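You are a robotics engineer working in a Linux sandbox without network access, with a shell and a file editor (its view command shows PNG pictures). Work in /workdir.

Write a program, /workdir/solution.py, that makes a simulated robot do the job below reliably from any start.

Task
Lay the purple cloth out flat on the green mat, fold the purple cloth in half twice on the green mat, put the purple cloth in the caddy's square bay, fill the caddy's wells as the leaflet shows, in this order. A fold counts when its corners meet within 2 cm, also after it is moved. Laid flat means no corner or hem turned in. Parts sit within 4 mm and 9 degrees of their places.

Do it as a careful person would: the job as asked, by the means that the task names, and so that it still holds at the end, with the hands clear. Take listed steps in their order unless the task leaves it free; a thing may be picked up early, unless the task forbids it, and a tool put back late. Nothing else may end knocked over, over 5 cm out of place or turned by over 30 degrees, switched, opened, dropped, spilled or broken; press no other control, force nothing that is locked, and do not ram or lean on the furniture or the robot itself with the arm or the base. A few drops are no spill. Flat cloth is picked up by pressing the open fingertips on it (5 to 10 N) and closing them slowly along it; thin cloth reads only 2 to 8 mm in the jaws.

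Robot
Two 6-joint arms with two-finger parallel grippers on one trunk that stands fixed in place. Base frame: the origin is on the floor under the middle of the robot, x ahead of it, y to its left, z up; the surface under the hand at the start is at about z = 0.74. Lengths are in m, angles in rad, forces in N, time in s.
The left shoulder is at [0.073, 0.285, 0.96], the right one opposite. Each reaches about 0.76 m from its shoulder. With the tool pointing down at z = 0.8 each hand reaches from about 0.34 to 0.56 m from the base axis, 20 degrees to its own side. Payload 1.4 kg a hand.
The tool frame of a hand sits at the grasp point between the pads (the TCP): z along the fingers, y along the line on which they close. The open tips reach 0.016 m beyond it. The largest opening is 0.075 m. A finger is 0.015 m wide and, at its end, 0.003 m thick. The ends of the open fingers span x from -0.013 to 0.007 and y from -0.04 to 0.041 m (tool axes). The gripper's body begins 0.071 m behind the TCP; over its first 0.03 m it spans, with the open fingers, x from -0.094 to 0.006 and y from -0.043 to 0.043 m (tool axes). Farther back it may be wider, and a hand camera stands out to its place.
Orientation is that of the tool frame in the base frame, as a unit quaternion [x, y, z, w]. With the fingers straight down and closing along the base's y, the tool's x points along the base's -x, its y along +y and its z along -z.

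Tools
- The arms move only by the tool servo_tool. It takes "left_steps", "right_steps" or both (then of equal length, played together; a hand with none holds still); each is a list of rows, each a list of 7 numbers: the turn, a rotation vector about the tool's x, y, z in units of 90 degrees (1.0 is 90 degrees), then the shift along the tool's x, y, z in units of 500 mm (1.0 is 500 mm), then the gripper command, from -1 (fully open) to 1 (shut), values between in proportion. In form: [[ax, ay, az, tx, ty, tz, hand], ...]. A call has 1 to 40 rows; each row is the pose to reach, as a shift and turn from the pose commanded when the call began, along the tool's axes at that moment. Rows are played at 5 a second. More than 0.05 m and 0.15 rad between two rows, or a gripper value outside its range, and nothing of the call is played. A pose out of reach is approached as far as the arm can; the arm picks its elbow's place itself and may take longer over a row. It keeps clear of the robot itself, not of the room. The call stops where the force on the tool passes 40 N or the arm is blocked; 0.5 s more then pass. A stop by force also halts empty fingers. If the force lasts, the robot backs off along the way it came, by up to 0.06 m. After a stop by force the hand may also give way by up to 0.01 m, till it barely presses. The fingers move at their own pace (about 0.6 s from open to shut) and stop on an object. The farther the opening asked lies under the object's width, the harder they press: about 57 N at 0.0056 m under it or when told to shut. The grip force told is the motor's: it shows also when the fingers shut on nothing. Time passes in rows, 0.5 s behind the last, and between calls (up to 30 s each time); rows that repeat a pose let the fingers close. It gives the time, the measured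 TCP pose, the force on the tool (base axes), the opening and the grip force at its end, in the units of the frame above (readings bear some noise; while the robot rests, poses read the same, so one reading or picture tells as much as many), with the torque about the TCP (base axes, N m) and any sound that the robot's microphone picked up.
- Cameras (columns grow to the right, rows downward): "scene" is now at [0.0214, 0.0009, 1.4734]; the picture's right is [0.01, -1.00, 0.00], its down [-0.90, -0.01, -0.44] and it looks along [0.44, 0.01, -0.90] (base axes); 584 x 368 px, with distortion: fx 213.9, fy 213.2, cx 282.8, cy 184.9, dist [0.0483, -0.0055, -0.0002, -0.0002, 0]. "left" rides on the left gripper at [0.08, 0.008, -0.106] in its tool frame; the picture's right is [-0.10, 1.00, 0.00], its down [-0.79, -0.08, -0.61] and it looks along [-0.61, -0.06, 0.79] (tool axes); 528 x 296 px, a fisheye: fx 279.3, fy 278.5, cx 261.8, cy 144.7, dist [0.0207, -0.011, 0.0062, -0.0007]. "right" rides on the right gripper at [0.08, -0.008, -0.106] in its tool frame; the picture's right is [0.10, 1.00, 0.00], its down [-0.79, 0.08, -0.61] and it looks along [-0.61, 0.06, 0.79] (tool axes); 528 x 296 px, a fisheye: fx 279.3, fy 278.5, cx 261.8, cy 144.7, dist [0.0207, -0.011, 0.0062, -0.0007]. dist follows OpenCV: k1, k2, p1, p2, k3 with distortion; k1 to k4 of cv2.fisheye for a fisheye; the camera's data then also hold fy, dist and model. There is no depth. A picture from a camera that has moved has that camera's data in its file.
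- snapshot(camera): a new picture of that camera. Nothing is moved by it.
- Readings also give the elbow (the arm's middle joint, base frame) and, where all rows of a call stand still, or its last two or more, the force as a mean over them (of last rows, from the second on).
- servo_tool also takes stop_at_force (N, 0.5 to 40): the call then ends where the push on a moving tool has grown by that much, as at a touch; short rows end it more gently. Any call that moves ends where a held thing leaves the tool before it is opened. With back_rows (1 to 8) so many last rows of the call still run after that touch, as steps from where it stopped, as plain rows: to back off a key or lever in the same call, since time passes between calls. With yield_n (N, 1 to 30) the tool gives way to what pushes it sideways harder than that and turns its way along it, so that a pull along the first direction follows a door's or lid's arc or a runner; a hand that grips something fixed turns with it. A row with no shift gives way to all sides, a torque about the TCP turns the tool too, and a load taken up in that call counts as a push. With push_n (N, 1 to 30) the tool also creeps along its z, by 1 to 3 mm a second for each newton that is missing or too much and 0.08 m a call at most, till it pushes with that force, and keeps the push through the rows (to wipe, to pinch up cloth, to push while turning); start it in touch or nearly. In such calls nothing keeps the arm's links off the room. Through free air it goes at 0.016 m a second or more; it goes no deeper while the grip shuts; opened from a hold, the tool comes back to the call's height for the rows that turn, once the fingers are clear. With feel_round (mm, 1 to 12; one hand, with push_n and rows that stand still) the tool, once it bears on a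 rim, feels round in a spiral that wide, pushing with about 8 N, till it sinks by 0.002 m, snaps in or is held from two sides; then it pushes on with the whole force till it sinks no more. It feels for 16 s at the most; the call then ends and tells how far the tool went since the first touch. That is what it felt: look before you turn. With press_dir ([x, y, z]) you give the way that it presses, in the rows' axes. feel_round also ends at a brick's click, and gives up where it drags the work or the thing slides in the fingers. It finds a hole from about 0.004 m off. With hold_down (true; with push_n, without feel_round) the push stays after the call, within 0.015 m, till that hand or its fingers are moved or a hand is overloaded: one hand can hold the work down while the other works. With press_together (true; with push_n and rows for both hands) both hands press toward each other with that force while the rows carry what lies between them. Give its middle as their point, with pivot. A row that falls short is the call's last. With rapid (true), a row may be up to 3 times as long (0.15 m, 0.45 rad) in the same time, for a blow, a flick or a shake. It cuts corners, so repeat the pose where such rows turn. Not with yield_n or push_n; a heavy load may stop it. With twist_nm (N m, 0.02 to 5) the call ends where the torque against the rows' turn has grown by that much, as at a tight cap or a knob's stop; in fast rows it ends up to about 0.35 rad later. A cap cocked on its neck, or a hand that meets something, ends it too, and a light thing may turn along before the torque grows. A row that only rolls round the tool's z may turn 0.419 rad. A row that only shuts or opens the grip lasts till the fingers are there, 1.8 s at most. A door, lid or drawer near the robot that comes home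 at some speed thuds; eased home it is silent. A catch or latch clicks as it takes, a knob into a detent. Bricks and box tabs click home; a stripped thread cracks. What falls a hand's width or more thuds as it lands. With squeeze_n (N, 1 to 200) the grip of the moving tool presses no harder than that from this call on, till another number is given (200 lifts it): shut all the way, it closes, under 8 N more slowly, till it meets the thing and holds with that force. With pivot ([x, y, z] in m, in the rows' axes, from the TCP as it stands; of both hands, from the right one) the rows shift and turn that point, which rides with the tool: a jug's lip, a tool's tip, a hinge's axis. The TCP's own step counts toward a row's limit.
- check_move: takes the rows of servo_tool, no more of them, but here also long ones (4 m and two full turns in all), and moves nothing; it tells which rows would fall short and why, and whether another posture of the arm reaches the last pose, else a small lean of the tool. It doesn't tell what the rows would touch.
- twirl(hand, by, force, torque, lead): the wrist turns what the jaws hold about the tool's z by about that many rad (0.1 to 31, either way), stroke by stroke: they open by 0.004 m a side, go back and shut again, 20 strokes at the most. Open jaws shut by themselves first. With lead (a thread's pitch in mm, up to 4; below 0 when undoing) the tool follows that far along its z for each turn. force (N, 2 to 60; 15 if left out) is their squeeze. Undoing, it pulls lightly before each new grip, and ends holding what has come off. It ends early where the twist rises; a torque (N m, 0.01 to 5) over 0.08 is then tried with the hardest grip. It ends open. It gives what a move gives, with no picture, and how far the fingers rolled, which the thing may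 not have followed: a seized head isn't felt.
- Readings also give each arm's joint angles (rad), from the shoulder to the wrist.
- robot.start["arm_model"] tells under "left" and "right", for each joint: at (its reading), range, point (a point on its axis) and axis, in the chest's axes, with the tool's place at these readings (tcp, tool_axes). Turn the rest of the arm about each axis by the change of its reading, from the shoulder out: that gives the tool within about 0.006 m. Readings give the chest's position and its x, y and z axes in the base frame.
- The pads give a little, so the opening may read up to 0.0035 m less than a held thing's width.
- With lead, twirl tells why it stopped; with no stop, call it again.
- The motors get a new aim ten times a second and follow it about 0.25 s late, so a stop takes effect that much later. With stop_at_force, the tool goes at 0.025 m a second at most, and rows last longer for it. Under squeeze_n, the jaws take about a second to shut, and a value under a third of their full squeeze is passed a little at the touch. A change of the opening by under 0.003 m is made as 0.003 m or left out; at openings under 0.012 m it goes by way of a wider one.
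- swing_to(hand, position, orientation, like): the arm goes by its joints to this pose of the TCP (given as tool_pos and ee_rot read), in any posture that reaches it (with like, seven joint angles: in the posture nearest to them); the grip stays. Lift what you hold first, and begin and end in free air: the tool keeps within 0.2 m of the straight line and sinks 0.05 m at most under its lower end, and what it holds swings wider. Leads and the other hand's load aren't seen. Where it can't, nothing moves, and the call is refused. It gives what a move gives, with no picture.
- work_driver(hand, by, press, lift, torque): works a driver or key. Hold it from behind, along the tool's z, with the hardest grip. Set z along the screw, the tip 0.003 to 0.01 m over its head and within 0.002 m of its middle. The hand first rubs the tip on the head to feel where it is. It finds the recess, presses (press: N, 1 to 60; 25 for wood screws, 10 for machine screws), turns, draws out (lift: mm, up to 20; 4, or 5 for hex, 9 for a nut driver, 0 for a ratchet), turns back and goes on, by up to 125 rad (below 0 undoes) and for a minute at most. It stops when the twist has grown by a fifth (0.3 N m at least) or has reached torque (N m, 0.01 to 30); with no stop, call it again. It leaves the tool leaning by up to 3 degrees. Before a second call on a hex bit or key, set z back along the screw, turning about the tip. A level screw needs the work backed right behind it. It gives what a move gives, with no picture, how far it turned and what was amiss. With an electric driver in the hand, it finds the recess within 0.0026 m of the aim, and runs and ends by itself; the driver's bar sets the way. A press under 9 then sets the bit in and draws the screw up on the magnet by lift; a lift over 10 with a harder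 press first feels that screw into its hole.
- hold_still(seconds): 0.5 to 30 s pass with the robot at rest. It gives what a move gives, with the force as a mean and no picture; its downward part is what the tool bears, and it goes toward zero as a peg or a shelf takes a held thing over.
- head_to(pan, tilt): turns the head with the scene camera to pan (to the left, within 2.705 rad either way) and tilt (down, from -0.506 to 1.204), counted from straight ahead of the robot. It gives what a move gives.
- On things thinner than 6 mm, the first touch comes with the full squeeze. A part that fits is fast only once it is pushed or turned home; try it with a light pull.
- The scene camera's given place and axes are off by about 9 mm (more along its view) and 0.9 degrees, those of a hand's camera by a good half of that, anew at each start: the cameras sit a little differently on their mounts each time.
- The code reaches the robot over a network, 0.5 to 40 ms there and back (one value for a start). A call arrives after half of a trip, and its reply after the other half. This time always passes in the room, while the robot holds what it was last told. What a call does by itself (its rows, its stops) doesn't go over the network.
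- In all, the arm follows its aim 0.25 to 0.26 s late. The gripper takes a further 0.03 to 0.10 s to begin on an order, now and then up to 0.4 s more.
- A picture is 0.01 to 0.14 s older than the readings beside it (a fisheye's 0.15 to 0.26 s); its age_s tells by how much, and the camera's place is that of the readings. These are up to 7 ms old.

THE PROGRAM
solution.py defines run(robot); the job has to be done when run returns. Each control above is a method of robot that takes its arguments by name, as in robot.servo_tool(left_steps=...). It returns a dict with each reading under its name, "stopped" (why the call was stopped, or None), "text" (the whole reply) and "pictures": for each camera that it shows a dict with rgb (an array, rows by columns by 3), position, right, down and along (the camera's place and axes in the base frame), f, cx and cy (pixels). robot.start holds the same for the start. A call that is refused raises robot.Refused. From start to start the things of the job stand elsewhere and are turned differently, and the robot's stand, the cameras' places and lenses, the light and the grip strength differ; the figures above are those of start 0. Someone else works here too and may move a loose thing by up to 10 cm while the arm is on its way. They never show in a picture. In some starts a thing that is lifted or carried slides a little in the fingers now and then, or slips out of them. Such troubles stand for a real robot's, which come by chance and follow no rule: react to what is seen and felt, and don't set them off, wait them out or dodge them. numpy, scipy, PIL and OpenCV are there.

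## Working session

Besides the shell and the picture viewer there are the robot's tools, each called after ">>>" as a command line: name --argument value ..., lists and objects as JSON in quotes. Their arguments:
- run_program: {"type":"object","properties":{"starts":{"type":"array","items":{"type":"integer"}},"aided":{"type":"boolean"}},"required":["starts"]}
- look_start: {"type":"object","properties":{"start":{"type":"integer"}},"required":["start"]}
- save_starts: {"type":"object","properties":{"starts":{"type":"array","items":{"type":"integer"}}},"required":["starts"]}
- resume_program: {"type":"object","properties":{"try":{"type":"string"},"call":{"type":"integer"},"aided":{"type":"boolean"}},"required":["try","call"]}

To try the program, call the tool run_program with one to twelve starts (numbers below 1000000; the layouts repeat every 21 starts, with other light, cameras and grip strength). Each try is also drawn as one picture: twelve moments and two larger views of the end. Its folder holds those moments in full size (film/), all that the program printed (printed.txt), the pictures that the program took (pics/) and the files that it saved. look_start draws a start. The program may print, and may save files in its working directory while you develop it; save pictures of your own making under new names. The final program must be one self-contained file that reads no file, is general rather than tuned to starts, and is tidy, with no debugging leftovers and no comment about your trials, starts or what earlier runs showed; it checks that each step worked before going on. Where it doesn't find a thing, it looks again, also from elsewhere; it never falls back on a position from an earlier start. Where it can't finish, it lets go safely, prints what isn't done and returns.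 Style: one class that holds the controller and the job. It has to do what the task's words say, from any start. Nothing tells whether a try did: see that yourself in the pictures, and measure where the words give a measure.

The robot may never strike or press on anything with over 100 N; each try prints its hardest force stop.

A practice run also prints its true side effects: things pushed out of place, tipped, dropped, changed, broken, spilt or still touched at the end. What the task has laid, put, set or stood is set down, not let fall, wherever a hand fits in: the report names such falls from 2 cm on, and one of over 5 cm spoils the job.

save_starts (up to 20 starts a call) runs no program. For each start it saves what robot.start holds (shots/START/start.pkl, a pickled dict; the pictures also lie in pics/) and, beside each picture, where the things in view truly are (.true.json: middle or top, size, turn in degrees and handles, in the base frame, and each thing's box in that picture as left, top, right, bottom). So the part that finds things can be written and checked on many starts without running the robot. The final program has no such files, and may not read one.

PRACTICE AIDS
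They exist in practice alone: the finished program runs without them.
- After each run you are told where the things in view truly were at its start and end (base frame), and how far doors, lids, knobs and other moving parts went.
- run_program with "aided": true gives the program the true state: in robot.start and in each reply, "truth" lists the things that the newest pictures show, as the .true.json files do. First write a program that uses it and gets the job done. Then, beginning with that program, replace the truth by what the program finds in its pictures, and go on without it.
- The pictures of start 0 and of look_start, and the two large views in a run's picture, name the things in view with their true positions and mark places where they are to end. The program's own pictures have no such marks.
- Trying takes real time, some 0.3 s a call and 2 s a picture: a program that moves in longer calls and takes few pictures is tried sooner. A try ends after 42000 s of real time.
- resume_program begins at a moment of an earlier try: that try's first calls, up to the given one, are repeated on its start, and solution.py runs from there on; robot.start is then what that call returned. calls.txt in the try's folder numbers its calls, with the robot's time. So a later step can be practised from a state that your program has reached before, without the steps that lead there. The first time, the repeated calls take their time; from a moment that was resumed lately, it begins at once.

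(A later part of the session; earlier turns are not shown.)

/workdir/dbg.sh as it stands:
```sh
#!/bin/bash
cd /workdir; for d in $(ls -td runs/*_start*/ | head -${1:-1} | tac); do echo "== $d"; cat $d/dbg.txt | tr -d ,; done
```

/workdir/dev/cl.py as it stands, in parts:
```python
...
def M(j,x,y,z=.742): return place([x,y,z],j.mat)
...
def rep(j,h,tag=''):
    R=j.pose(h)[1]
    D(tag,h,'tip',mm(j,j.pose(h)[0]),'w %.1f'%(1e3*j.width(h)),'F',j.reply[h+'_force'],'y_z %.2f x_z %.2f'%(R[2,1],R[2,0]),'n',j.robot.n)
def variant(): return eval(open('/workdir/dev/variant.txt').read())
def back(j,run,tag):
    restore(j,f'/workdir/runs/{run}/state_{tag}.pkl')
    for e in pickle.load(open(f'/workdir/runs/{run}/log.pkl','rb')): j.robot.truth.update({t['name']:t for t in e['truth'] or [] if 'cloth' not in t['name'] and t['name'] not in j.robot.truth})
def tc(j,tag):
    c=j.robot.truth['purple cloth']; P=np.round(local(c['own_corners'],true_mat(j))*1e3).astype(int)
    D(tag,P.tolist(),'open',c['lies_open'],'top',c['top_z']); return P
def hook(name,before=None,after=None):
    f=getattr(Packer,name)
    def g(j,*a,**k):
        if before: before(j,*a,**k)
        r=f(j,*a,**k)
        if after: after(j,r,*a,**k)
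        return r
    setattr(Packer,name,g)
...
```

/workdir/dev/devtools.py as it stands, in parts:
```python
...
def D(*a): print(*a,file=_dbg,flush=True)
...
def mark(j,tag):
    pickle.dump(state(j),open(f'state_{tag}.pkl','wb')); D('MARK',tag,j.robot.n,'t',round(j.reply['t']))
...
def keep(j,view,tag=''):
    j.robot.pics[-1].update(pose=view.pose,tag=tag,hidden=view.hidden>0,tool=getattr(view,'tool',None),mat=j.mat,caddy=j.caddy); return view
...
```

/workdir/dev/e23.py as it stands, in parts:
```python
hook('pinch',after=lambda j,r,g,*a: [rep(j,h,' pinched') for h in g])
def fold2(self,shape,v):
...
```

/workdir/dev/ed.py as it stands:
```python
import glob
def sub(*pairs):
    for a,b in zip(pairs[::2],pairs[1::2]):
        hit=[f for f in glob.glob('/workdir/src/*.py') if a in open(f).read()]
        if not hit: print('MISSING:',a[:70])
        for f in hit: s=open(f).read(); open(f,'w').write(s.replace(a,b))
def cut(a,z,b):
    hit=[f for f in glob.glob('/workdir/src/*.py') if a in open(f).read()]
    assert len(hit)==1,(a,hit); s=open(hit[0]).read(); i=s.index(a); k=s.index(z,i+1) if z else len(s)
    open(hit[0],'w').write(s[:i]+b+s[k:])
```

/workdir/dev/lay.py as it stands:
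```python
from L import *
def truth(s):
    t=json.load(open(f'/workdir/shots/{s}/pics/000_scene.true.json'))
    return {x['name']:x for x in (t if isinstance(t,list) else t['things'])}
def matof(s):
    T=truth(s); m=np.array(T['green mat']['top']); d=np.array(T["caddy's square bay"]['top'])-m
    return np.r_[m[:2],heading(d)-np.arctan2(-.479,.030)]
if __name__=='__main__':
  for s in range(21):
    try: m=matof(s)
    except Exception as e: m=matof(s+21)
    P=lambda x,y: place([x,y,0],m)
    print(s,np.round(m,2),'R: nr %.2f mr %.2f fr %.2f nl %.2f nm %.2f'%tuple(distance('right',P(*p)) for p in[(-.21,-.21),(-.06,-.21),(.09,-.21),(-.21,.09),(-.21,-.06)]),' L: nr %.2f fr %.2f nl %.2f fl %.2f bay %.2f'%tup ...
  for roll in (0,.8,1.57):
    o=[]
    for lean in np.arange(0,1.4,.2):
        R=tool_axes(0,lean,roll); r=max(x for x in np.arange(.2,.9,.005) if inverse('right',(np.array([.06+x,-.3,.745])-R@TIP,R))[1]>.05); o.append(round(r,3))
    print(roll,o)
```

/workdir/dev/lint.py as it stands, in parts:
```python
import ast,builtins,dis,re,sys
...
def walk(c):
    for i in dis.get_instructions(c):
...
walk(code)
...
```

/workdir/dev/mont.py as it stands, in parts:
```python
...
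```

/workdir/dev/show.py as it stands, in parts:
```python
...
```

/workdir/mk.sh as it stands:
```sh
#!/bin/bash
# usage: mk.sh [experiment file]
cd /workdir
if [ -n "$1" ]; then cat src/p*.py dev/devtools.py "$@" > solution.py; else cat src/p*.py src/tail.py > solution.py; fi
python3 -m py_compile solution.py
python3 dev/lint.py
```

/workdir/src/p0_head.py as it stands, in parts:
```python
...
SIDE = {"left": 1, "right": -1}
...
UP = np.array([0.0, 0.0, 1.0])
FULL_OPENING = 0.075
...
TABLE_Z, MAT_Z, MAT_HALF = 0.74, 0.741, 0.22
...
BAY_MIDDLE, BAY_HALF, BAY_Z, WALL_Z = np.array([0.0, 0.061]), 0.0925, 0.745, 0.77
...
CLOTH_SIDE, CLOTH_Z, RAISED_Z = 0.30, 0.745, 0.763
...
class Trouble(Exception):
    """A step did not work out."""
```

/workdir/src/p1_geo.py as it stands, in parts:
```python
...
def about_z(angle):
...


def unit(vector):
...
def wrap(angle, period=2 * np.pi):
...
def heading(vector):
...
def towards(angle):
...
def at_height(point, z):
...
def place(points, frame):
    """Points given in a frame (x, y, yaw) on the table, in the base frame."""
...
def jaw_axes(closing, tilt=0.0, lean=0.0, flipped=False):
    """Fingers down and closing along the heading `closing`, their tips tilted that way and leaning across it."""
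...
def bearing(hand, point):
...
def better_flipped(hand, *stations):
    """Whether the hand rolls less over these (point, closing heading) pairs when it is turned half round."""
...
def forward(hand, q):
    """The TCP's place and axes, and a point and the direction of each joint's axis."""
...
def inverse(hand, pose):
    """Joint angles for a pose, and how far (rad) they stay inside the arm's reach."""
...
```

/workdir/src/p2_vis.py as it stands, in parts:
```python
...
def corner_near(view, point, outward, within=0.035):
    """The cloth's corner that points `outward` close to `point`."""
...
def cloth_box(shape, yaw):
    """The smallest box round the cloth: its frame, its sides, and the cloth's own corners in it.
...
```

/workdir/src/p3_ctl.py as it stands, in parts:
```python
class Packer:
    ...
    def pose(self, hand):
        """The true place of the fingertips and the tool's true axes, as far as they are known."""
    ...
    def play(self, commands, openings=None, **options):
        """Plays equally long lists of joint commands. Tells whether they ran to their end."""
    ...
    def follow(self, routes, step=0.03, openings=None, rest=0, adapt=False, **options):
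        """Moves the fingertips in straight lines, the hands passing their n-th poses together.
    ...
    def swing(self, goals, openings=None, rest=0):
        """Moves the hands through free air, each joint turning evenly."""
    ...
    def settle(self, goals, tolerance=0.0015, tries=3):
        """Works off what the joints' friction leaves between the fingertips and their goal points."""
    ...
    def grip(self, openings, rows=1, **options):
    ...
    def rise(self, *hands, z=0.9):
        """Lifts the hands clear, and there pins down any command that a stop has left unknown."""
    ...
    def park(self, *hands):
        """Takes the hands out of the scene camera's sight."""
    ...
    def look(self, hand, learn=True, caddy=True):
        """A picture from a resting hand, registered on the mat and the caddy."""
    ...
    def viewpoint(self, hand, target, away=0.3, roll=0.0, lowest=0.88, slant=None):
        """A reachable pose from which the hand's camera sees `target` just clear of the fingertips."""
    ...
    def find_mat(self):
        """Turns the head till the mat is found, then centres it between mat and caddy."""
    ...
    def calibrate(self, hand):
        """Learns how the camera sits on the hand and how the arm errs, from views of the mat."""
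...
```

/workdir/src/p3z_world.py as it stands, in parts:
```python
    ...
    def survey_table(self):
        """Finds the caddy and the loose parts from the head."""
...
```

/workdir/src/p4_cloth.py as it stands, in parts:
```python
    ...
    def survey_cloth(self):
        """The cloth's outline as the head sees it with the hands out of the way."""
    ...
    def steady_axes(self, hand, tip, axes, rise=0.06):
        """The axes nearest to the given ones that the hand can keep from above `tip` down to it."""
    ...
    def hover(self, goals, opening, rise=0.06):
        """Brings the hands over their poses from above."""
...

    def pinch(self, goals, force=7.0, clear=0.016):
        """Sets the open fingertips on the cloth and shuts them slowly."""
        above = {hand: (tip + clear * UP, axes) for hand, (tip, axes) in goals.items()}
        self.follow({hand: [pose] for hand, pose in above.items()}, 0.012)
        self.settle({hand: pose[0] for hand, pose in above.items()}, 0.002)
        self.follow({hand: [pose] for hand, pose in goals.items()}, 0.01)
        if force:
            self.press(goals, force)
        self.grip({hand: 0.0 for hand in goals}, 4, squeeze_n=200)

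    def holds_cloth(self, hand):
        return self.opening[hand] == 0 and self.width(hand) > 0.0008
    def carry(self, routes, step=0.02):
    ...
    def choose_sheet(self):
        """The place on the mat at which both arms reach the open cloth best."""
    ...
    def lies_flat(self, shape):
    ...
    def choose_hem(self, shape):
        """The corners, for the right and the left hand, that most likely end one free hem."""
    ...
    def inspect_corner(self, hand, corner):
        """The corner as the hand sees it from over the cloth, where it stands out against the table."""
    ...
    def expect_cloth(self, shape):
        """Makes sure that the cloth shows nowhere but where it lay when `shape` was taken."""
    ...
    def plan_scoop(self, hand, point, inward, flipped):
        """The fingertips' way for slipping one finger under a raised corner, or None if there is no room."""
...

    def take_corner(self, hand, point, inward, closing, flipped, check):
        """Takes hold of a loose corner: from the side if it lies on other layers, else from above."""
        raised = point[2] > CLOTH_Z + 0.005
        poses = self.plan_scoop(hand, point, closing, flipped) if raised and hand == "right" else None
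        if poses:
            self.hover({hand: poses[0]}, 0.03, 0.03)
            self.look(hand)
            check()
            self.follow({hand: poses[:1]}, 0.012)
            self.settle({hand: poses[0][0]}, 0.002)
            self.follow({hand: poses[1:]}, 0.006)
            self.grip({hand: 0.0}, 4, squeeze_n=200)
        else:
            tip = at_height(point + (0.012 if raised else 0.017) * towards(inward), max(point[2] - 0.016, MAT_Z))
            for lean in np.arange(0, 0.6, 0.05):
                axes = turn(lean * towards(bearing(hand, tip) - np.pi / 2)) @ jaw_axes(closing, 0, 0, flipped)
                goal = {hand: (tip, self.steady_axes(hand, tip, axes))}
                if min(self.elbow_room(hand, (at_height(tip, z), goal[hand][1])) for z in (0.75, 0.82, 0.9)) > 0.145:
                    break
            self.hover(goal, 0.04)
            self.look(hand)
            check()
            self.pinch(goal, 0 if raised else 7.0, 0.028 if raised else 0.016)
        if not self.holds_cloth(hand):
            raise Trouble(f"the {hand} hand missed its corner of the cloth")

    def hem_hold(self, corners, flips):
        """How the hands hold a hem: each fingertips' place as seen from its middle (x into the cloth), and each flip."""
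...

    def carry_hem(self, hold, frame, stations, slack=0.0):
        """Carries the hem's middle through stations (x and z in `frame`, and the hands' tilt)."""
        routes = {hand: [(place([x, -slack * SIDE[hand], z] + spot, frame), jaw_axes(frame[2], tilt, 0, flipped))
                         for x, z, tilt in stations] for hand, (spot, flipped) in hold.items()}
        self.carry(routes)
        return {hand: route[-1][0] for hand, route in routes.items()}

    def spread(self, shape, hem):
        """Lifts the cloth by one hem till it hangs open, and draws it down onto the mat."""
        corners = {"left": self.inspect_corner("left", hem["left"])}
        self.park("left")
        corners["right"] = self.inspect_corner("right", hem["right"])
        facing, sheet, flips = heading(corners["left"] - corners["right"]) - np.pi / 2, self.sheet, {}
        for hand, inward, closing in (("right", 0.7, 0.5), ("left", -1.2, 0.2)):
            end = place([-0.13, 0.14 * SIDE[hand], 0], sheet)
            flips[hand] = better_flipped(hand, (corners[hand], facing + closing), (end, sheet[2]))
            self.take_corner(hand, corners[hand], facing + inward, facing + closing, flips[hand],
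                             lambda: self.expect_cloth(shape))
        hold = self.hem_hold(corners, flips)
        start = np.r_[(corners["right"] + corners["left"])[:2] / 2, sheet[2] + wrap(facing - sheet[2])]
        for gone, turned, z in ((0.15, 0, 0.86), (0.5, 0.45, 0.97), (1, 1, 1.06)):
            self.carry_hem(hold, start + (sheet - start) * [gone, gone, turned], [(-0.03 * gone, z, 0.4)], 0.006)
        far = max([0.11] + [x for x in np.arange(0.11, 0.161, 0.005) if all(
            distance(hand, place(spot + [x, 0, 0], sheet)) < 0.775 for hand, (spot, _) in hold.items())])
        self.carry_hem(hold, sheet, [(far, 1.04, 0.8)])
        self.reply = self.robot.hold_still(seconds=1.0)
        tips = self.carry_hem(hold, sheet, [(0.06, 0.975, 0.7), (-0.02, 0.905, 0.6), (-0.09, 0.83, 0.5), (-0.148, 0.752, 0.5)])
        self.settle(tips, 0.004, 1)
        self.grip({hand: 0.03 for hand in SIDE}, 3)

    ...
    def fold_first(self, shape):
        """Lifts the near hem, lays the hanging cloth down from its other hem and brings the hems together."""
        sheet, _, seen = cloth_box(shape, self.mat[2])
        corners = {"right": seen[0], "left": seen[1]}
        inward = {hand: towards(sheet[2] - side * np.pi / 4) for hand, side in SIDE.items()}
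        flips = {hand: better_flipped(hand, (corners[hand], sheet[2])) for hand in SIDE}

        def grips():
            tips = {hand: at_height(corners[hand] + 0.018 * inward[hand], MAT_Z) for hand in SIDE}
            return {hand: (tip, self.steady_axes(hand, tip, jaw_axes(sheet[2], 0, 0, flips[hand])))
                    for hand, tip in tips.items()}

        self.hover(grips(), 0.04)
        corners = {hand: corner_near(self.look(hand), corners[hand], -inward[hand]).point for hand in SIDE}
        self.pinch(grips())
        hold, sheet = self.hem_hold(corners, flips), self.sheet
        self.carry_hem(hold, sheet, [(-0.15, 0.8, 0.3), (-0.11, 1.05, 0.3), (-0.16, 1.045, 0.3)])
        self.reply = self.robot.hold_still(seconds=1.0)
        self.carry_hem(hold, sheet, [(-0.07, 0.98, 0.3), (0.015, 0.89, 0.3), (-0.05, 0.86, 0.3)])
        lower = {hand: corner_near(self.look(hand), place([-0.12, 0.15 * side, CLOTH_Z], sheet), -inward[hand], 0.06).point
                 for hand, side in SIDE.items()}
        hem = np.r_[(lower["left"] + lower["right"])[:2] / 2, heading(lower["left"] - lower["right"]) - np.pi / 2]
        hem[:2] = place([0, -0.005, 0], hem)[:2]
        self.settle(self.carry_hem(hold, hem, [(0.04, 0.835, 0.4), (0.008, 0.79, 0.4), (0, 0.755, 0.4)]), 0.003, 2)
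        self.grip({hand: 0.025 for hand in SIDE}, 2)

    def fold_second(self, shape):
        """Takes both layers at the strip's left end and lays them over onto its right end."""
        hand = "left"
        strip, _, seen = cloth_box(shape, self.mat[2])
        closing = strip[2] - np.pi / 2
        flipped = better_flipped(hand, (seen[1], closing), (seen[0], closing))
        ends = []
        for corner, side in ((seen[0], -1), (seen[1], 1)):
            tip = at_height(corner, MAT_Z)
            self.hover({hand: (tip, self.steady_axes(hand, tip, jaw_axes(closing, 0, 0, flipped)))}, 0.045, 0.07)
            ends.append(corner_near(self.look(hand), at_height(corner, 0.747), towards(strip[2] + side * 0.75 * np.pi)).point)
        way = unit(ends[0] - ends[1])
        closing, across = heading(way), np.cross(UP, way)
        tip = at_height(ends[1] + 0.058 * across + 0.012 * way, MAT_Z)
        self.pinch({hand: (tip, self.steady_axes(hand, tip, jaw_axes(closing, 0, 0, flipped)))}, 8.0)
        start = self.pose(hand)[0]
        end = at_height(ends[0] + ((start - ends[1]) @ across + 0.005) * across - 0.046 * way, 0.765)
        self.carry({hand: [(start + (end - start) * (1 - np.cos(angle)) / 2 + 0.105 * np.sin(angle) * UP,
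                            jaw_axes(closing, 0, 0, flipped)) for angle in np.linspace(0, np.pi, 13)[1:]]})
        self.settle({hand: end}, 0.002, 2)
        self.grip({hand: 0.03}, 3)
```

```bash
cd /workdir/dev; python3 show.py 032_start17 2 1.5 X; python3 - <<'E'
from lay import *
T=truth(0)
for k in T: 
    if 'cloth' in k or 'bay' in k or 'wax' in k or k=='caddy': print(T[k])
print(list(T))
E
python3 lay.py; cat L.py
```

```text
{'name': 'purple cloth', 'centre': [0.394, -0.103, 0.749], 'corners': [[0.549, -0.03, 0.743], [0.212, -0.091, 0.758], [0.295, -0.214, 0.753], [0.562, -0.09, 0.743]], 'top_z': 0.766, 'own_corners': [[0.497, -0.137, 0.762], [0.211, -0.103, 0.766], [0.267, -0.099, 0.748], [0.549, -0.03, 0.743]], 'lies_open': 0.43, 'box': [298, 150, 346, 226]}
{'name': "caddy's square bay", 'top': [0.517, -0.268, 0.745], 'size': [0.185, 0.185], 'yaw': -77.0}
{'name': 'wax tin', 'centre': [0.316, -0.39, 0.76], 'size': [0.05, 0.05, 0.04], 'yaw': 96.0, 'tilt': 0, 'foot_top_z': [0.74, 0.78], 'box': [386, 192, 405, 209]}
{'name': 'caddy', 'centre': [0.531, -0.327, 0.755], 'size': [0.315, 0.193, 0.03], 'yaw': -77.0, 'tilt': 0, 'foot_top_z': [0.74, 0.77], 'box': [323, 126, 407, 180]}
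['purple cloth', 'green mat', "caddy's square bay", 'wax tin', 'chrome paste tin', 'alloy polish bottle', 'touch-up paint bottle', 'visor spray bottle', 'saddle soap bottle', 'spoke brush', 'caddy']
0 [0.38 0.19 0.24] R: nr 0.29 mr 0.41 fr 0.55 nl 0.54 nm 0.40  L: nr 0.40 fr 0.54 nl 0.11 fl 0.38 bay 0.73 Rbay 0.46 nl x 0.15
1 [0.44 0.09 0.11] R: nr 0.25 mr 0.39 fr 0.53 nl 0.48 nm 0.35  L: nr 0.49 fr 0.64 nl 0.22 fl 0.48 bay 0.83 Rbay 0.47 nl x 0.22
2 [0.55 0.3  0.01] R: nr 0.48 mr 0.58 fr 0.70 nl 0.74 nm 0.61  L: nr 0.35 fr 0.62 nl 0.29 fl 0.58 bay 0.71 Rbay 0.54 nl x 0.34
3 [ 0.63  0.31 -0.12] R: nr 0.54 mr 0.64 fr 0.75 nl 0.82 nm 0.68  L: nr 0.38 fr 0.67 nl 0.40 fl 0.68 bay 0.72 Rbay 0.56 nl x 0.44
4 [ 0.6   0.34 -0.24] R: nr 0.56 mr 0.62 fr 0.71 nl 0.85 nm 0.71  L: nr 0.31 fr 0.61 nl 0.40 fl 0.66 bay 0.63 Rbay 0.49 nl x 0.42
5 [0.48 0.32 0.22] R: nr 0.46 mr 0.58 fr 0.71 nl 0.69 nm 0.57  L: nr 0.35 fr 0.58 nl 0.21 fl 0.51 bay 0.71 Rbay 0.58 nl x 0.26
6 [ 0.46  0.08 -0.04] R: nr 0.26 mr 0.38 fr 0.51 nl 0.51 nm 0.38  L: nr 0.46 fr 0.65 nl 0.24 fl 0.52 bay 0.82 Rbay 0.43 nl x 0.26
7 [0.44 0.38 0.23] R: nr 0.48 mr 0.59 fr 0.71 nl 0.73 nm 0.60  L: nr 0.29 fr 0.53 nl 0.19 fl 0.48 bay 0.65 Rbay 0.56 nl x 0.22
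8 [ 0.5   0.39 -0.05] R: nr 0.54 mr 0.61 fr 0.70 nl 0.83 nm 0.68  L: nr 0.24 fr 0.53 nl 0.30 fl 0.56 bay 0.59 Rbay 0.49 nl x 0.29
9 [0.34 0.35 0.55] R: nr 0.42 mr 0.55 fr 0.70 nl 0.62 nm 0.51  L: nr 0.32 fr 0.47 nl 0.05 fl 0.35 bay 0.65 Rbay 0.61 nl x 0.11
10 [ 0.55  0.36 -0.05] R: nr 0.53 mr 0.61 fr 0.72 nl 0.81 nm 0.67  L: nr 0.30 fr 0.59 nl 0.32 fl 0.60 bay 0.65 Rbay 0.52 nl x 0.34
11 [0.55 0.08 0.11] R: nr 0.34 mr 0.48 fr 0.63 nl 0.53 nm 0.42  L: nr 0.54 fr 0.73 nl 0.31 fl 0.58 bay 0.90 Rbay 0.58 nl x 0.33
12 [ 0.48  0.07 -0.02] R: nr 0.26 mr 0.39 fr 0.53 nl 0.51 nm 0.38  L: nr 0.48 fr 0.67 nl 0.25 fl 0.53 bay 0.84 Rbay 0.46 nl x 0.27
13 [0.5  0.06 0.13] R: nr 0.29 mr 0.43 fr 0.58 nl 0.48 nm 0.36  L: nr 0.54 fr 0.71 nl 0.28 fl 0.53 bay 0.89 Rbay 0.54 nl x 0.28
14 [0.56 0.34 0.02] R: nr 0.51 mr 0.61 fr 0.73 nl 0.78 nm 0.64  L: nr 0.34 fr 0.61 nl 0.31 fl 0.60 bay 0.69 Rbay 0.56 nl x 0.35
15 [ 0.61  0.34 -0.12] R: nr 0.55 mr 0.63 fr 0.74 nl 0.83 nm 0.69  L: nr 0.34 fr 0.64 nl 0.38 fl 0.66 bay 0.68 Rbay 0.54 nl x 0.41
16 [0.51 0.11 0.12] R: nr 0.32 mr 0.46 fr 0.60 nl 0.53 nm 0.41  L: nr 0.50 fr 0.68 nl 0.26 fl 0.53 bay 0.85 Rbay 0.54 nl x 0.29
17 [ 0.57  0.38 -0.12] R: nr 0.57 mr 0.64 fr 0.74 nl 0.85 nm 0.71  L: nr 0.30 fr 0.60 nl 0.37 fl 0.63 bay 0.63 Rbay 0.53 nl x 0.38
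18 [0.44 0.12 0.08] R: nr 0.27 mr 0.39 fr 0.53 nl 0.52 nm 0.38  L: nr 0.45 fr 0.62 nl 0.20 fl 0.47 bay 0.80 Rbay 0.45 nl x 0.22
19 [0.35 0.33 0.61] R: nr 0.41 mr 0.55 fr 0.70 nl 0.58 nm 0.48  L: nr 0.36 fr 0.50 nl 0.07 fl 0.35 bay 0.69 Rbay 0.64 nl x 0.13
20 [0.51 0.1  0.19] R: nr 0.33 mr 0.47 fr 0.62 nl 0.51 nm 0.40  L: nr 0.53 fr 0.70 nl 0.27 fl 0.53 bay 0.87 Rbay 0.57 nl x 0.29
0 [np.float64(0.485), np.float64(0.535), np.float64(0.585), np.float64(0.635), np.float64(0.68), np.float64(0.72), np.float64(0.745)]
0.8 [np.float64(0.495), np.float64(0.545), np.float64(0.6), np.float64(0.645), np.float64(0.69), np.float64(0.725), np.float64(0.745)]
1.57 [np.float64(0.525), np.float64(0.575), np.float64(0.625), np.float64(0.67), np.float64(0.71), np.float64(0.735), np.float64(0.75)]
import glob,json,sys,os
OFFLINE=True
exec(compile(''.join(open(f).read() for f in sorted(glob.glob('/workdir/src/p*.py'))+['/workdir/dev/devtools.py']),'SRC','exec'))
sys.path.insert(0,'/workdir/dev')
from mont import mont
def bgr(i): return np.ascontiguousarray(i[...,::-1])
def dots(img,uv,col=(0,255,255),r=1):
    for u in np.reshape(uv,(-1,2)):
        if np.abs(u).max()<4000: cv2.circle(img,(int(u[0]*16),int(u[1]*16)),int(r*10),col,-1,cv2.LINE_AA,4)
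    return img
def last(n=0): return sorted(glob.glob('/workdir/runs/*_start*'),key=os.path.getmtime)[-1-n]
def load(d=None): return pickle.load(open((d or last())+'/log.pkl','rb'))
def vw(e):
    v=make_view(e['pic']); v.pose=e.get('pose',v.pose)
    if 'hidden' in e: v.hidden=e['hidden'].astype(np.float32)
    return v
def label(i,t): cv2.putText(i,str(t),(2,12),0,.45,(0,255,255),1); return i
```

View /workdir/view/a.png

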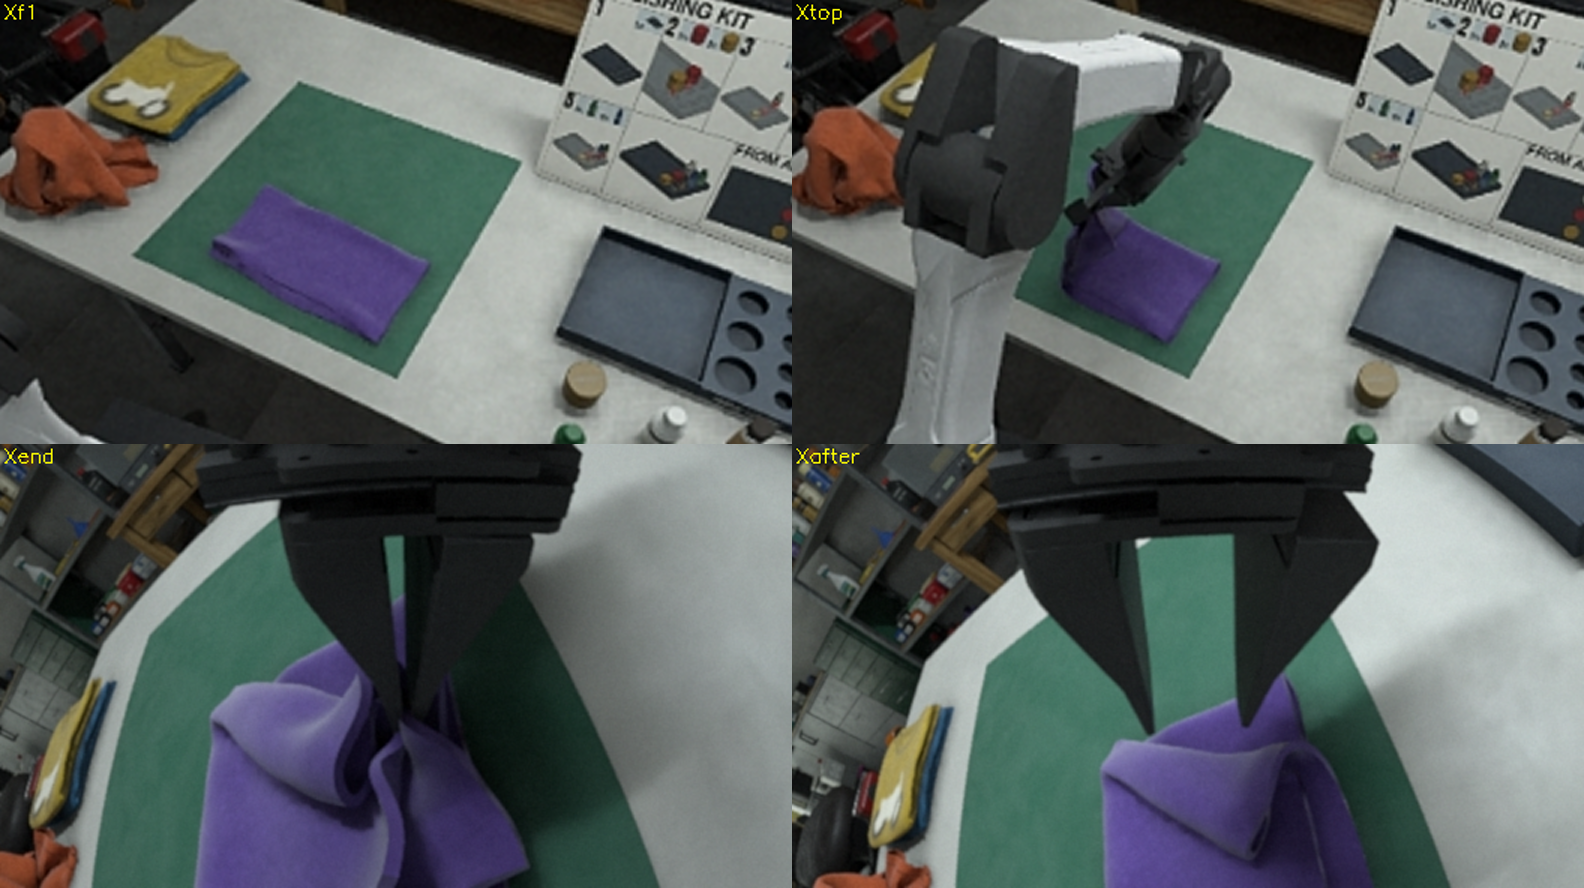

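```bash
cd /workdir; cat >> dev/cl.py <<'E'
def nextv():
    V=variant(); n=int(open('/workdir/dev/count.txt').read()); open('/workdir/dev/count.txt','w').write(str(n+1)); D(V[n%len(V)]); return V[n%len(V)]
E
cat > dev/e24.py <<'E'
def fold2(self,shape,v):
        hand = "left"
        strip, _, seen = cloth_box(shape, self.mat[2])
        closing = strip[2] - np.pi / 2
        flipped = better_flipped(hand, (seen[1], closing), (seen[0], closing))
        ends = []
        for corner, side in ((seen[0], -1), (seen[1], 1)):
            tip = at_height(corner, MAT_Z)
            self.hover({hand: (tip, self.steady_axes(hand, tip, jaw_axes(closing, 0, 0, flipped)))}, v['w'], 0.07)
            ends.append(corner_near(self.look(hand), at_height(corner, 0.747), towards(strip[2] + side * 0.75 * np.pi)).point)
        self.swing({'right':self.viewpoint('right',M(self,-.1,-.1,.8),.42,0,.88,1.2)})
        way = unit(ends[0] - ends[1]); closing, across = heading(way), np.cross(UP, way)
        edge=at_height(ends[1]+v['o']*across,MAT_Z)
        tip=edge+v['in_']*way
        self.pinch({hand: (tip, self.steady_axes(hand, tip, jaw_axes(closing, 0, 0, flipped)))}, 8.0)
        start = self.pose(hand)[0]
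        end = at_height(ends[0] + ((start - ends[1]) @ across) * across - v['short'] * way, start[2])
        P=[(start+(end-start)*s+h*UP,jaw_axes(closing,t,0,flipped)) for s,h,t in v['path']]
        for i,p in enumerate(P):
            self.carry({hand:[p]})
            if i in v['shots']: keep(self,self.look('right',False),'X%d'%i)
        self.settle({hand: P[-1][0]}, 0.002, 2); keep(self,self.look(hand),'Xend'); tc(self,'end'); rep(self,hand)
        self.grip({hand: 0.03}, 3); self.rise(hand,z=.85); keep(self,self.look(hand),'Xafter')
def experiment(j):
    v=nextv(); back(j,v['run'],'fold1'); s=j.survey_cloth()
    fold2(j,s,v); s=j.survey_cloth(); keep(j,s.view,'Xs'); tc(j,'fold2'); mark(j,'fold2')
E
cat > dev/variant.txt <<'E'
[dict(run=r,o=.068,w=.045,in_=.012,short=.046,shots=(1,2,3),path=[(.12,.07,0),(.35,.125,0),(.58,.155,0),(.82,.115,-.2),(.96,.06,-.2),(1,.022,-.2)]) for r in('032_start17','031_start24')]
E
echo 0 > dev/count.txt; ./mk.sh dev/cl.py dev/e24.py
```

```text
(no output)
```

>>> resume_program --try "032_start17" --call 107 --aided true

```text
start 17: the program ran to its end; ended at 247 s after 41 calls; force stops 0; side effects: none; picture: runs/033_start17/film.png
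truly, at the start (base frame, m): purple cloth middle [0.489, 0.094, 0.749], its own corners [[0.573, 0.027, 0.762], [0.317, 0.157, 0.766], [0.371, 0.142, 0.748], [0.659, 0.109, 0.743]], 43% lying open; green mat top [0.574, 0.376, 0.741], turned -97.0 degrees; caddy's square bay top [0.547, -0.103, 0.745], turned -97.0 degrees; wax tin middle [0.394, -0.046, 0.76], turned 115.0 degrees; chrome paste tin middle [0.305, -0.215, 0.76], turned 105.0 degrees; alloy polish bottle middle [0.362, -0.145, 0.782], turned 16.0 degrees; touch-up paint bottle middle [0.297, -0.124, 0.77], turned 53.0 degrees; visor spray bottle middle [0.376, -0.301, 0.785], turned -156.0 degrees; saddle soap bottle middle [0.306, -0.041, 0.78], turned -69.0 degrees; spoke brush middle [0.387, -0.24, 0.777], turned -69.0 degrees
truly, at the end (base frame, m): purple cloth middle [0.447, 0.274, 0.754], its own corners [[0.365, 0.225, 0.75], [0.364, 0.2, 0.754], [0.364, 0.217, 0.764], [0.366, 0.224, 0.744]], 29% lying open; green mat top [0.574, 0.376, 0.741], turned -97.0 degrees; caddy's square bay top [0.547, -0.103, 0.745], turned -97.0 degrees; wax tin middle [0.394, -0.046, 0.76], turned 115.0 degrees; alloy polish bottle middle [0.362, -0.145, 0.782], turned 16.0 degrees; visor spray bottle middle [0.376, -0.301, 0.785], turned -156.0 degrees; saddle soap bottle middle [0.306, -0.041, 0.78], turned -69.0 degrees
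```

```bash
cd /workdir; ./dbg.sh 1; cd dev; python3 show.py - 3 1 X
```

```text
== runs/033_start17/
{'run': '032_start17' 'o': 0.068 'w': 0.045 'in_': 0.012 'short': 0.046 'shots': (1 2 3) 'path': [(0.12 0.07 0) (0.35 0.125 0) (0.58 0.155 0) (0.82 0.115 -0.2) (0.96 0.06 -0.2) (1 0.022 -0.2)]}
end [[-190 -175 750] [-182 -114 790] [-176 -102 768] [-189 -176 744]] open 0.25 top 0.804
 left tip [-120 -133 767] w 9.6 F [0.0 0.4 1.7] y_z 0.19 x_z 0.01 n 32
fold2 [[-190 -175 750] [-188 -200 754] [-190 -183 764] [-189 -176 744]] open 0.29 top 0.776
MARK fold2 39 t 244
MARK end 39 t 244
```

View /workdir/view/a.png

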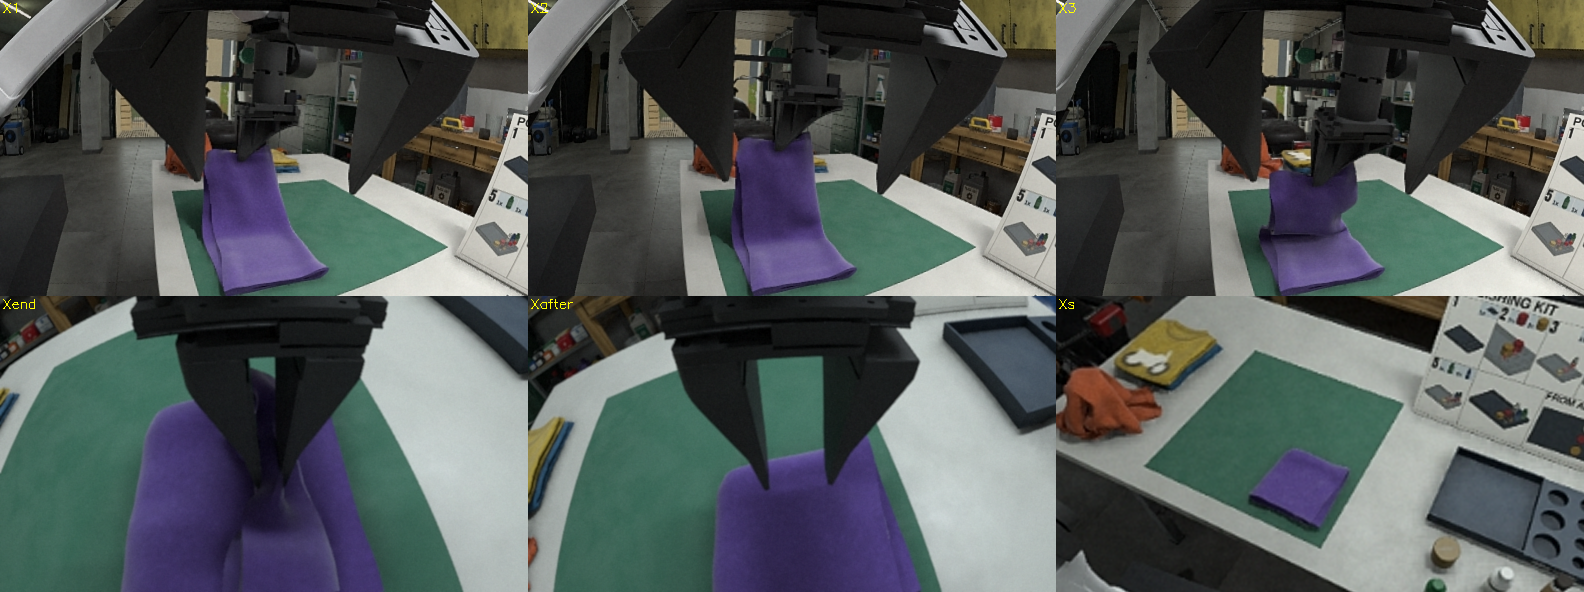

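```bash
cd /workdir; cat > /tmp/x.py <<'E'
import sys; sys.path.insert(0,'/workdir/dev')
from ed import *
cut('    def take_corner(','    def carry_hem(','''    def take_corner(self, hand, point, inward, closing, flipped, shape=None):
        """Takes hold of a loose corner: from the side if it lies on other layers, else from above."""
        raised = point[2] > CLOTH_Z + 0.005
        poses = self.plan_scoop(hand, point, closing, flipped) if raised and hand == "right" else None
        tip = at_height(point + (0.012 if raised else 0.017) * towards(inward), max(point[2] - 0.016, MAT_Z))
        goal = {hand: poses[0] if poses else (tip, self.steady_axes(hand, tip, jaw_axes(closing, 0, 0, flipped)))}
        self.hover(goal, *((0.03, 0.03) if poses else (0.04, 0.06)))
        self.look(hand)
        if shape is not None:
            self.expect_cloth(shape)
        if poses:
            self.follow({hand: poses[:1]}, 0.012)
            self.settle({hand: poses[0][0]}, 0.002)
            self.follow({hand: poses[1:]}, 0.006)
            self.grip({hand: 0.0}, 4, squeeze_n=200)
        else:
            self.pinch(goal, 0 if raised else 7.0, 0.028 if raised else 0.016)
        if not self.holds_cloth(hand):
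            raise Trouble(f"the {hand} hand missed its corner of the cloth")

    def hem_spot(self, hand, corner, facing):
        """Where the fingertips hold a hem at this corner, as seen from the hem's middle (x into the cloth)."""
        x, y, _ = (self.pose(hand)[0] - corner) @ about_z(facing)
        return np.array([np.clip(x, 0.008, 0.035), SIDE[hand] * (CLOTH_SIDE / 2 - np.clip(-SIDE[hand] * y, 0.005, 0.03)), 0])

''')
cut('        corners = {"left": self.inspect_corner(','        for gone, turned, z in','''        sheet, hold, swung = self.sheet, {}, 0.0
        facing = heading(hem["left"].point - hem["right"].point) - np.pi / 2
        for hand, inward, closing in (("left", -1.2, 0.2), ("right", 0.7, 0.5)):
            corner = self.inspect_corner(hand, hem[hand])
            flipped = better_flipped(hand, (corner, facing + closing), (place([-0.13, 0.14 * SIDE[hand], 0], sheet), sheet[2]))
            self.take_corner(hand, corner, facing + inward, facing + closing, flipped, None if hold else shape)
            hold[hand] = self.hem_spot(hand, corner, facing), flipped
            if hand == "left":
                swung = self.make_room(hem["right"].point)
        start = np.r_[place([0, CLOTH_SIDE / 2, 0], (*corner[:2], facing - swung))[:2], sheet[2] + wrap(facing - swung - sheet[2])]
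''')
sub('    def spread(self','''    def make_room(self, pivot):
        """Swings the left hand's corner about the hem's other end till the right arm can pass. Gives the angle."""
        tip, axes = self.pose("left")
        aside = towards(bearing("right", pivot) + np.pi / 2)
        for angle in np.arange(0, 0.5, 0.04):
            goal = at_height(pivot + about_z(-angle) @ (tip - pivot) * 0.97, tip[2] + 0.045)
            if (goal - pivot) @ aside > 0.2:
                break
        if angle:
            self.carry({"left": [(tip + 0.03 * UP, axes), (goal, about_z(-angle) @ axes)]})
        return angle

    def spread(self''',
'hold, sheet = self.hem_hold(corners, flips), self.sheet','''facing = heading(corners["left"] - corners["right"]) - np.pi / 2
        hold, sheet = {hand: (self.hem_spot(hand, corners[hand], facing), flips[hand]) for hand in SIDE}, self.sheet''',
'place([0, -0.005, 0], hem)','place([0, -0.008, 0], hem)')
cut('        tip = at_height(ends[1] + 0.058',None,'''        tip = at_height(ends[1] + 0.068 * across + 0.012 * way, MAT_Z)
        self.pinch({hand: (tip, self.steady_axes(hand, tip, jaw_axes(closing, 0, 0, flipped)))}, 8.0)
        start = self.pose(hand)[0]
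        span = ((ends[0] - start) @ way - 0.056) * way
        route = [(start + share * span + height * UP, jaw_axes(closing, tilt, 0, flipped)) for share, height, tilt in
                 ((0.12, 0.07, 0), (0.36, 0.125, 0), (0.59, 0.152, 0), (0.83, 0.115, -0.2), (0.96, 0.06, -0.2), (1, 0.022, -0.2))]
        self.carry({hand: route})
        self.settle({hand: route[-1][0]}, 0.002, 2)
        self.grip({hand: 0.03}, 3)

    def stow(self, shape):
        """Takes the folded cloth by its four corners together and draws it down into the bay."""
        hand, (stack, _, seen) = "right", cloth_box(shape, self.mat[2])
        closing, bay = stack[2] + np.pi / 4, np.r_[place(at_height(BAY_MIDDLE, 0), self.caddy)[:2], self.caddy[2] + np.pi / 4]
        way, end = towards(closing), place([-0.068, 0, 0.764], bay)
        flipped = better_flipped(hand, (seen[0], closing), (end, bay[2]))
        tip = at_height(seen[0] + 0.024 * way, MAT_Z)
        axes = self.steady_axes(hand, tip, jaw_axes(closing, 0.3, 0, flipped))
        jaw = axes[:, 1] * 0.063 / (axes[:, 1] @ way)
        opening = min(np.linalg.norm(jaw), FULL_OPENING)
        self.hover({hand: (tip, axes)}, opening, 0.08)
        corner = corner_near(self.look(hand), at_height(seen[0], 0.752), -way).point
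        self.pinch({hand: (at_height(corner, MAT_Z) - 0.008 * way + jaw / 2, axes)}, slide=jaw / 2 * [1, 1, -1])
        tip, axes = self.pose(hand)[0], jaw_axes(closing, 0.1, 0, flipped)
        self.carry({hand: [(tip + 0.05 * way + 0.12 * UP, axes), (tip + 0.1 * way + 0.22 * UP, axes)]})
        self.carry({hand: [(place([0.02, -0.28, 0.975], self.mat), axes), (place([0.08, 0, 0.965], bay), jaw_axes(bay[2], 0.1, 0, flipped))]})
        self.look(hand)
        self.carry({hand: [(place([x, 0, z], bay), jaw_axes(bay[2], tilt, 0, flipped))
                           for x, z, tilt in ((0.08, 0.915, 0.1), (-0.058, 0.795, 0.3), (-0.068, 0.764, 0.3))]}, 0.015)
        self.settle({hand: end}, 0.003, 1)
        self.grip({hand: 0.035}, 3)
''')
sub('def pinch(self, goals, force=7.0, clear=0.016):','def pinch(self, goals, force=7.0, clear=0.016, slide=0.0):',
'''        """Sets the open fingertips on the cloth and shuts them slowly."""''','''        """Sets the open fingertips on the cloth and shuts them slowly, while the hand moves on by `slide`."""''',
'''        self.grip({hand: 0.0 for hand in goals}, 4, squeeze_n=200)

''','''        shares, commands = np.linspace(0, 1, 6)[1:], {}
        for hand in goals:
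            point, axes, _ = forward(hand, self.command[hand])
            commands[hand] = [inverse(hand, (point + share * slide, axes))[0] for share in shares]
        self.play(commands, {hand: self.opening[hand] * (1 - shares) for hand in goals}, squeeze_n=200)

''')
E
python3 /tmp/x.py; sed -i 's/after=lambda j,r,g,\*a:/after=lambda j,r,g,*a,**k:/' dev/cl.py
cat > dev/e25.py <<'E'
hook('grip',before=lambda j,o,*a,**k: [(keep(j,j.look(h,False),'Xheld'),rep(j,h,' held')) for h in o if len(o)==1 and o[h]>0])
hook('make_room',after=lambda j,r,*a: D(' room',round(r,2)))
def experiment(j):
    j.park(); j.find_mat()
    for h in SIDE: j.calibrate(h); j.park(h)
    j.survey_table(); j.sheet=j.choose_sheet()
    s=j.survey_cloth(); mark(j,'cal'); j.spread(s,j.choose_hem(s))
    s=j.survey_cloth(); keep(j,s.view,'Xlaid'); tc(j,'laid %d'%j.lies_flat(s)); mark(j,'laid')
    j.fold_first(s); s=j.survey_cloth(); keep(j,s.view,'Xf1'); tc(j,'fold1'); mark(j,'fold1')
    j.fold_second(s); s=j.survey_cloth(); keep(j,s.view,'Xf2'); tc(j,'fold2'); mark(j,'fold2')
    j.stow(s); s=j.survey_cloth(); keep(j,s.view,'Xst'); tc(j,'stow')
E
./mk.sh dev/cl.py dev/e25.py
```

```text
(no output)
```

>>> run_program --starts '[11,19,3,0]' --aided true

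```text
start 11: the program ran to its end; ended at 88 s after 57 calls; force stops 0; side effects: pk cloth is still touched; picture: runs/034_start11/film.png
truly, at the start (base frame, m): purple cloth middle [0.531, -0.209, 0.749], its own corners [[0.628, -0.255, 0.762], [0.349, -0.187, 0.766], [0.405, -0.189, 0.748], [0.693, -0.155, 0.743]], 43% lying open; green mat top [0.549, 0.085, 0.741], turned -83.0 degrees; caddy's square bay top [0.633, -0.387, 0.745], turned -83.0 degrees; wax tin middle [0.412, -0.489, 0.76], turned 68.0 degrees; chrome paste tin middle [0.462, -0.358, 0.76], turned -9.0 degrees; alloy polish bottle middle [0.499, -0.573, 0.782], turned 27.0 degrees; touch-up paint bottle middle [0.444, -0.639, 0.77], turned 32.0 degrees; visor spray bottle middle [0.435, -0.583, 0.785], turned -165.0 degrees; saddle soap bottle middle [0.396, -0.343, 0.78], turned -105.0 degrees; spoke brush middle [0.495, -0.501, 0.777], turned 171.0 degrees
truly, at the end (base frame, m): purple cloth middle [0.536, -0.177, 0.752], its own corners [[0.603, -0.263, 0.763], [0.424, -0.058, 0.788], [0.441, -0.112, 0.773], [0.701, -0.193, 0.743]], 41% lying open; green mat top [0.549, 0.085, 0.741], turned -83.0 degrees; caddy's square bay top [0.633, -0.387, 0.745], turned -83.0 degrees; wax tin middle [0.412, -0.489, 0.76], turned 68.0 degrees; chrome paste tin middle [0.462, -0.358, 0.76], turned -9.0 degrees; alloy polish bottle middle [0.499, -0.573, 0.782], turned 27.0 degrees; touch-up paint bottle middle [0.444, -0.639, 0.77], turned 32.0 degrees; visor spray bottle middle [0.435, -0.583, 0.785], turned -165.0 degrees; saddle soap bottle middle [0.396, -0.343, 0.78], turned -105.0 degrees; spoke brush middle [0.495, -0.501, 0.777], turned 171.0 degrees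; caddy middle [0.64, -0.448, 0.755], turned -83.0 degrees; polishing kit leaflet middle [0.893, -0.375, 0.873], turned -80.0 degrees

start 19: the program ran to its end; ended at 114 s after 70 calls; force stops 0; side effects: pk cloth is still touched; picture: runs/034_start19/film.png
truly, at the start (base frame, m): purple cloth middle [0.477, 0.059, 0.749], its own corners [[0.584, 0.065, 0.762], [0.306, -0.009, 0.766], [0.357, 0.016, 0.748], [0.594, 0.184, 0.743]], 43% lying open; green mat top [0.352, 0.326, 0.741], turned -55.0 degrees; caddy's square bay top [0.651, -0.049, 0.745], turned -55.0 degrees; wax tin middle [0.549, -0.165, 0.76], turned -64.0 degrees; chrome paste tin middle [0.569, -0.356, 0.76], turned 127.0 degrees; alloy polish bottle middle [0.506, -0.255, 0.782], turned -2.0 degrees; touch-up paint bottle middle [0.423, -0.13, 0.77], turned 67.0 degrees; visor spray bottle middle [0.578, -0.227, 0.785], turned 84.0 degrees; saddle soap bottle middle [0.474, -0.201, 0.78], turned 53.0 degrees; spoke brush middle [0.474, -0.079, 0.777], turned 132.0 degrees
truly, at the end (base frame, m): purple cloth middle [0.382, 0.302, 0.75], its own corners [[0.372, 0.093, 0.779], [0.187, 0.334, 0.772], [0.38, 0.49, 0.744], [0.586, 0.279, 0.744]], 92% lying open; green mat top [0.352, 0.326, 0.741], turned -55.0 degrees; wax tin middle [0.549, -0.165, 0.76], turned -64.0 degrees; chrome paste tin middle [0.569, -0.356, 0.76], turned 127.0 degrees; alloy polish bottle middle [0.506, -0.255, 0.782], turned -2.0 degrees; touch-up paint bottle middle [0.423, -0.13, 0.77], turned 67.0 degrees; visor spray bottle middle [0.578, -0.227, 0.785], turned 84.0 degrees; saddle soap bottle middle [0.474, -0.201, 0.78], turned 53.0 degrees; spoke brush middle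 [0.474, -0.079, 0.777], turned 132.0 degrees; folded blue t-shirt middle [0.209, 0.702, 0.75], turned -56.0 degrees; caddy middle [0.686, -0.099, 0.755], turned -55.0 degrees

start 3: the program ran to its end; ended at 273 s after 156 calls; force stops 0; side effects: none; picture: runs/034_start3/film.png
truly, at the start (base frame, m): purple cloth middle [0.547, 0.027, 0.749], its own corners [[0.631, -0.041, 0.762], [0.375, 0.091, 0.766], [0.43, 0.075, 0.748], [0.718, 0.041, 0.743]], 43% lying open; green mat top [0.633, 0.309, 0.741], turned -97.0 degrees; caddy's square bay top [0.605, -0.17, 0.745], turned -97.0 degrees; wax tin middle [0.457, -0.186, 0.76], turned -97.0 degrees; chrome paste tin middle [0.376, -0.358, 0.76], turned -109.0 degrees; alloy polish bottle middle [0.419, -0.284, 0.782], turned -168.0 degrees; touch-up paint bottle middle [0.451, -0.083, 0.77], turned -45.0 degrees; visor spray bottle middle [0.367, -0.117, 0.785], turned 2.0 degrees; saddle soap bottle middle [0.354, -0.186, 0.78], turned 33.0 degrees; spoke brush middle [0.329, -0.271, 0.777], turned 82.0 degrees; caddy middle [0.598, -0.231, 0.755], turned -97.0 degrees
truly, at the end (base frame, m): purple cloth middle [0.616, -0.109, 0.764], its own corners [[0.521, -0.218, 0.748], [0.527, -0.235, 0.757], [0.723, -0.068, 0.757], [0.524, -0.024, 0.744]], 38% lying open; green mat top [0.633, 0.309, 0.741], turned -97.0 degrees; caddy's square bay top [0.605, -0.17, 0.745], turned -97.0 degrees; chrome paste tin middle [0.376, -0.358, 0.76], turned -109.0 degrees; alloy polish bottle middle [0.419, -0.284, 0.782], turned -168.0 degrees; touch-up paint bottle middle [0.451, -0.083, 0.77], turned -45.0 degrees; spoke brush middle [0.329, -0.271, 0.777], turned 82.0 degrees

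start 0: the program ran to its end; ended at 65 s after 41 calls; force stops 0; side effects: none; picture: runs/034_start0/film.png
truly, at the start (base frame, m): purple cloth middle [0.394, -0.103, 0.749], its own corners [[0.497, -0.137, 0.762], [0.211, -0.103, 0.766], [0.267, -0.099, 0.748], [0.549, -0.03, 0.743]], 43% lying open; green mat top [0.376, 0.191, 0.741], turned -77.0 degrees; caddy's square bay top [0.517, -0.268, 0.745], turned -77.0 degrees; wax tin middle [0.316, -0.39, 0.76], turned 96.0 degrees; chrome paste tin middle [0.383, -0.455, 0.76], turned -109.0 degrees; alloy polish bottle middle [0.378, -0.337, 0.782], turned -143.0 degrees; touch-up paint bottle middle [0.245, -0.412, 0.77], turned -130.0 degrees; visor spray bottle middle [0.303, -0.475, 0.785], turned 6.0 degrees; saddle soap bottle middle [0.279, -0.329, 0.78], turned 141.0 degrees; spoke brush middle [0.241, -0.201, 0.777], turned -31.0 degrees; caddy middle [0.531, -0.327, 0.755], turned -77.0 degrees
truly, at the end (base frame, m): purple cloth middle [0.394, -0.103, 0.749], its own corners [[0.497, -0.137, 0.762], [0.211, -0.103, 0.766], [0.267, -0.099, 0.748], [0.549, -0.03, 0.743]], 43% lying open; green mat top [0.376, 0.191, 0.741], turned -77.0 degrees; caddy's square bay top [0.517, -0.268, 0.745], turned -77.0 degrees; wax tin middle [0.316, -0.39, 0.76], turned 96.0 degrees; chrome paste tin middle [0.383, -0.455, 0.76], turned -109.0 degrees; alloy polish bottle middle [0.378, -0.337, 0.782], turned -143.0 degrees; touch-up paint bottle middle [0.245, -0.412, 0.77], turned -130.0 degrees; visor spray bottle middle [0.303, -0.475, 0.785], turned 6.0 degrees; saddle soap bottle middle [0.279, -0.329, 0.78], turned 141.0 degrees
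```

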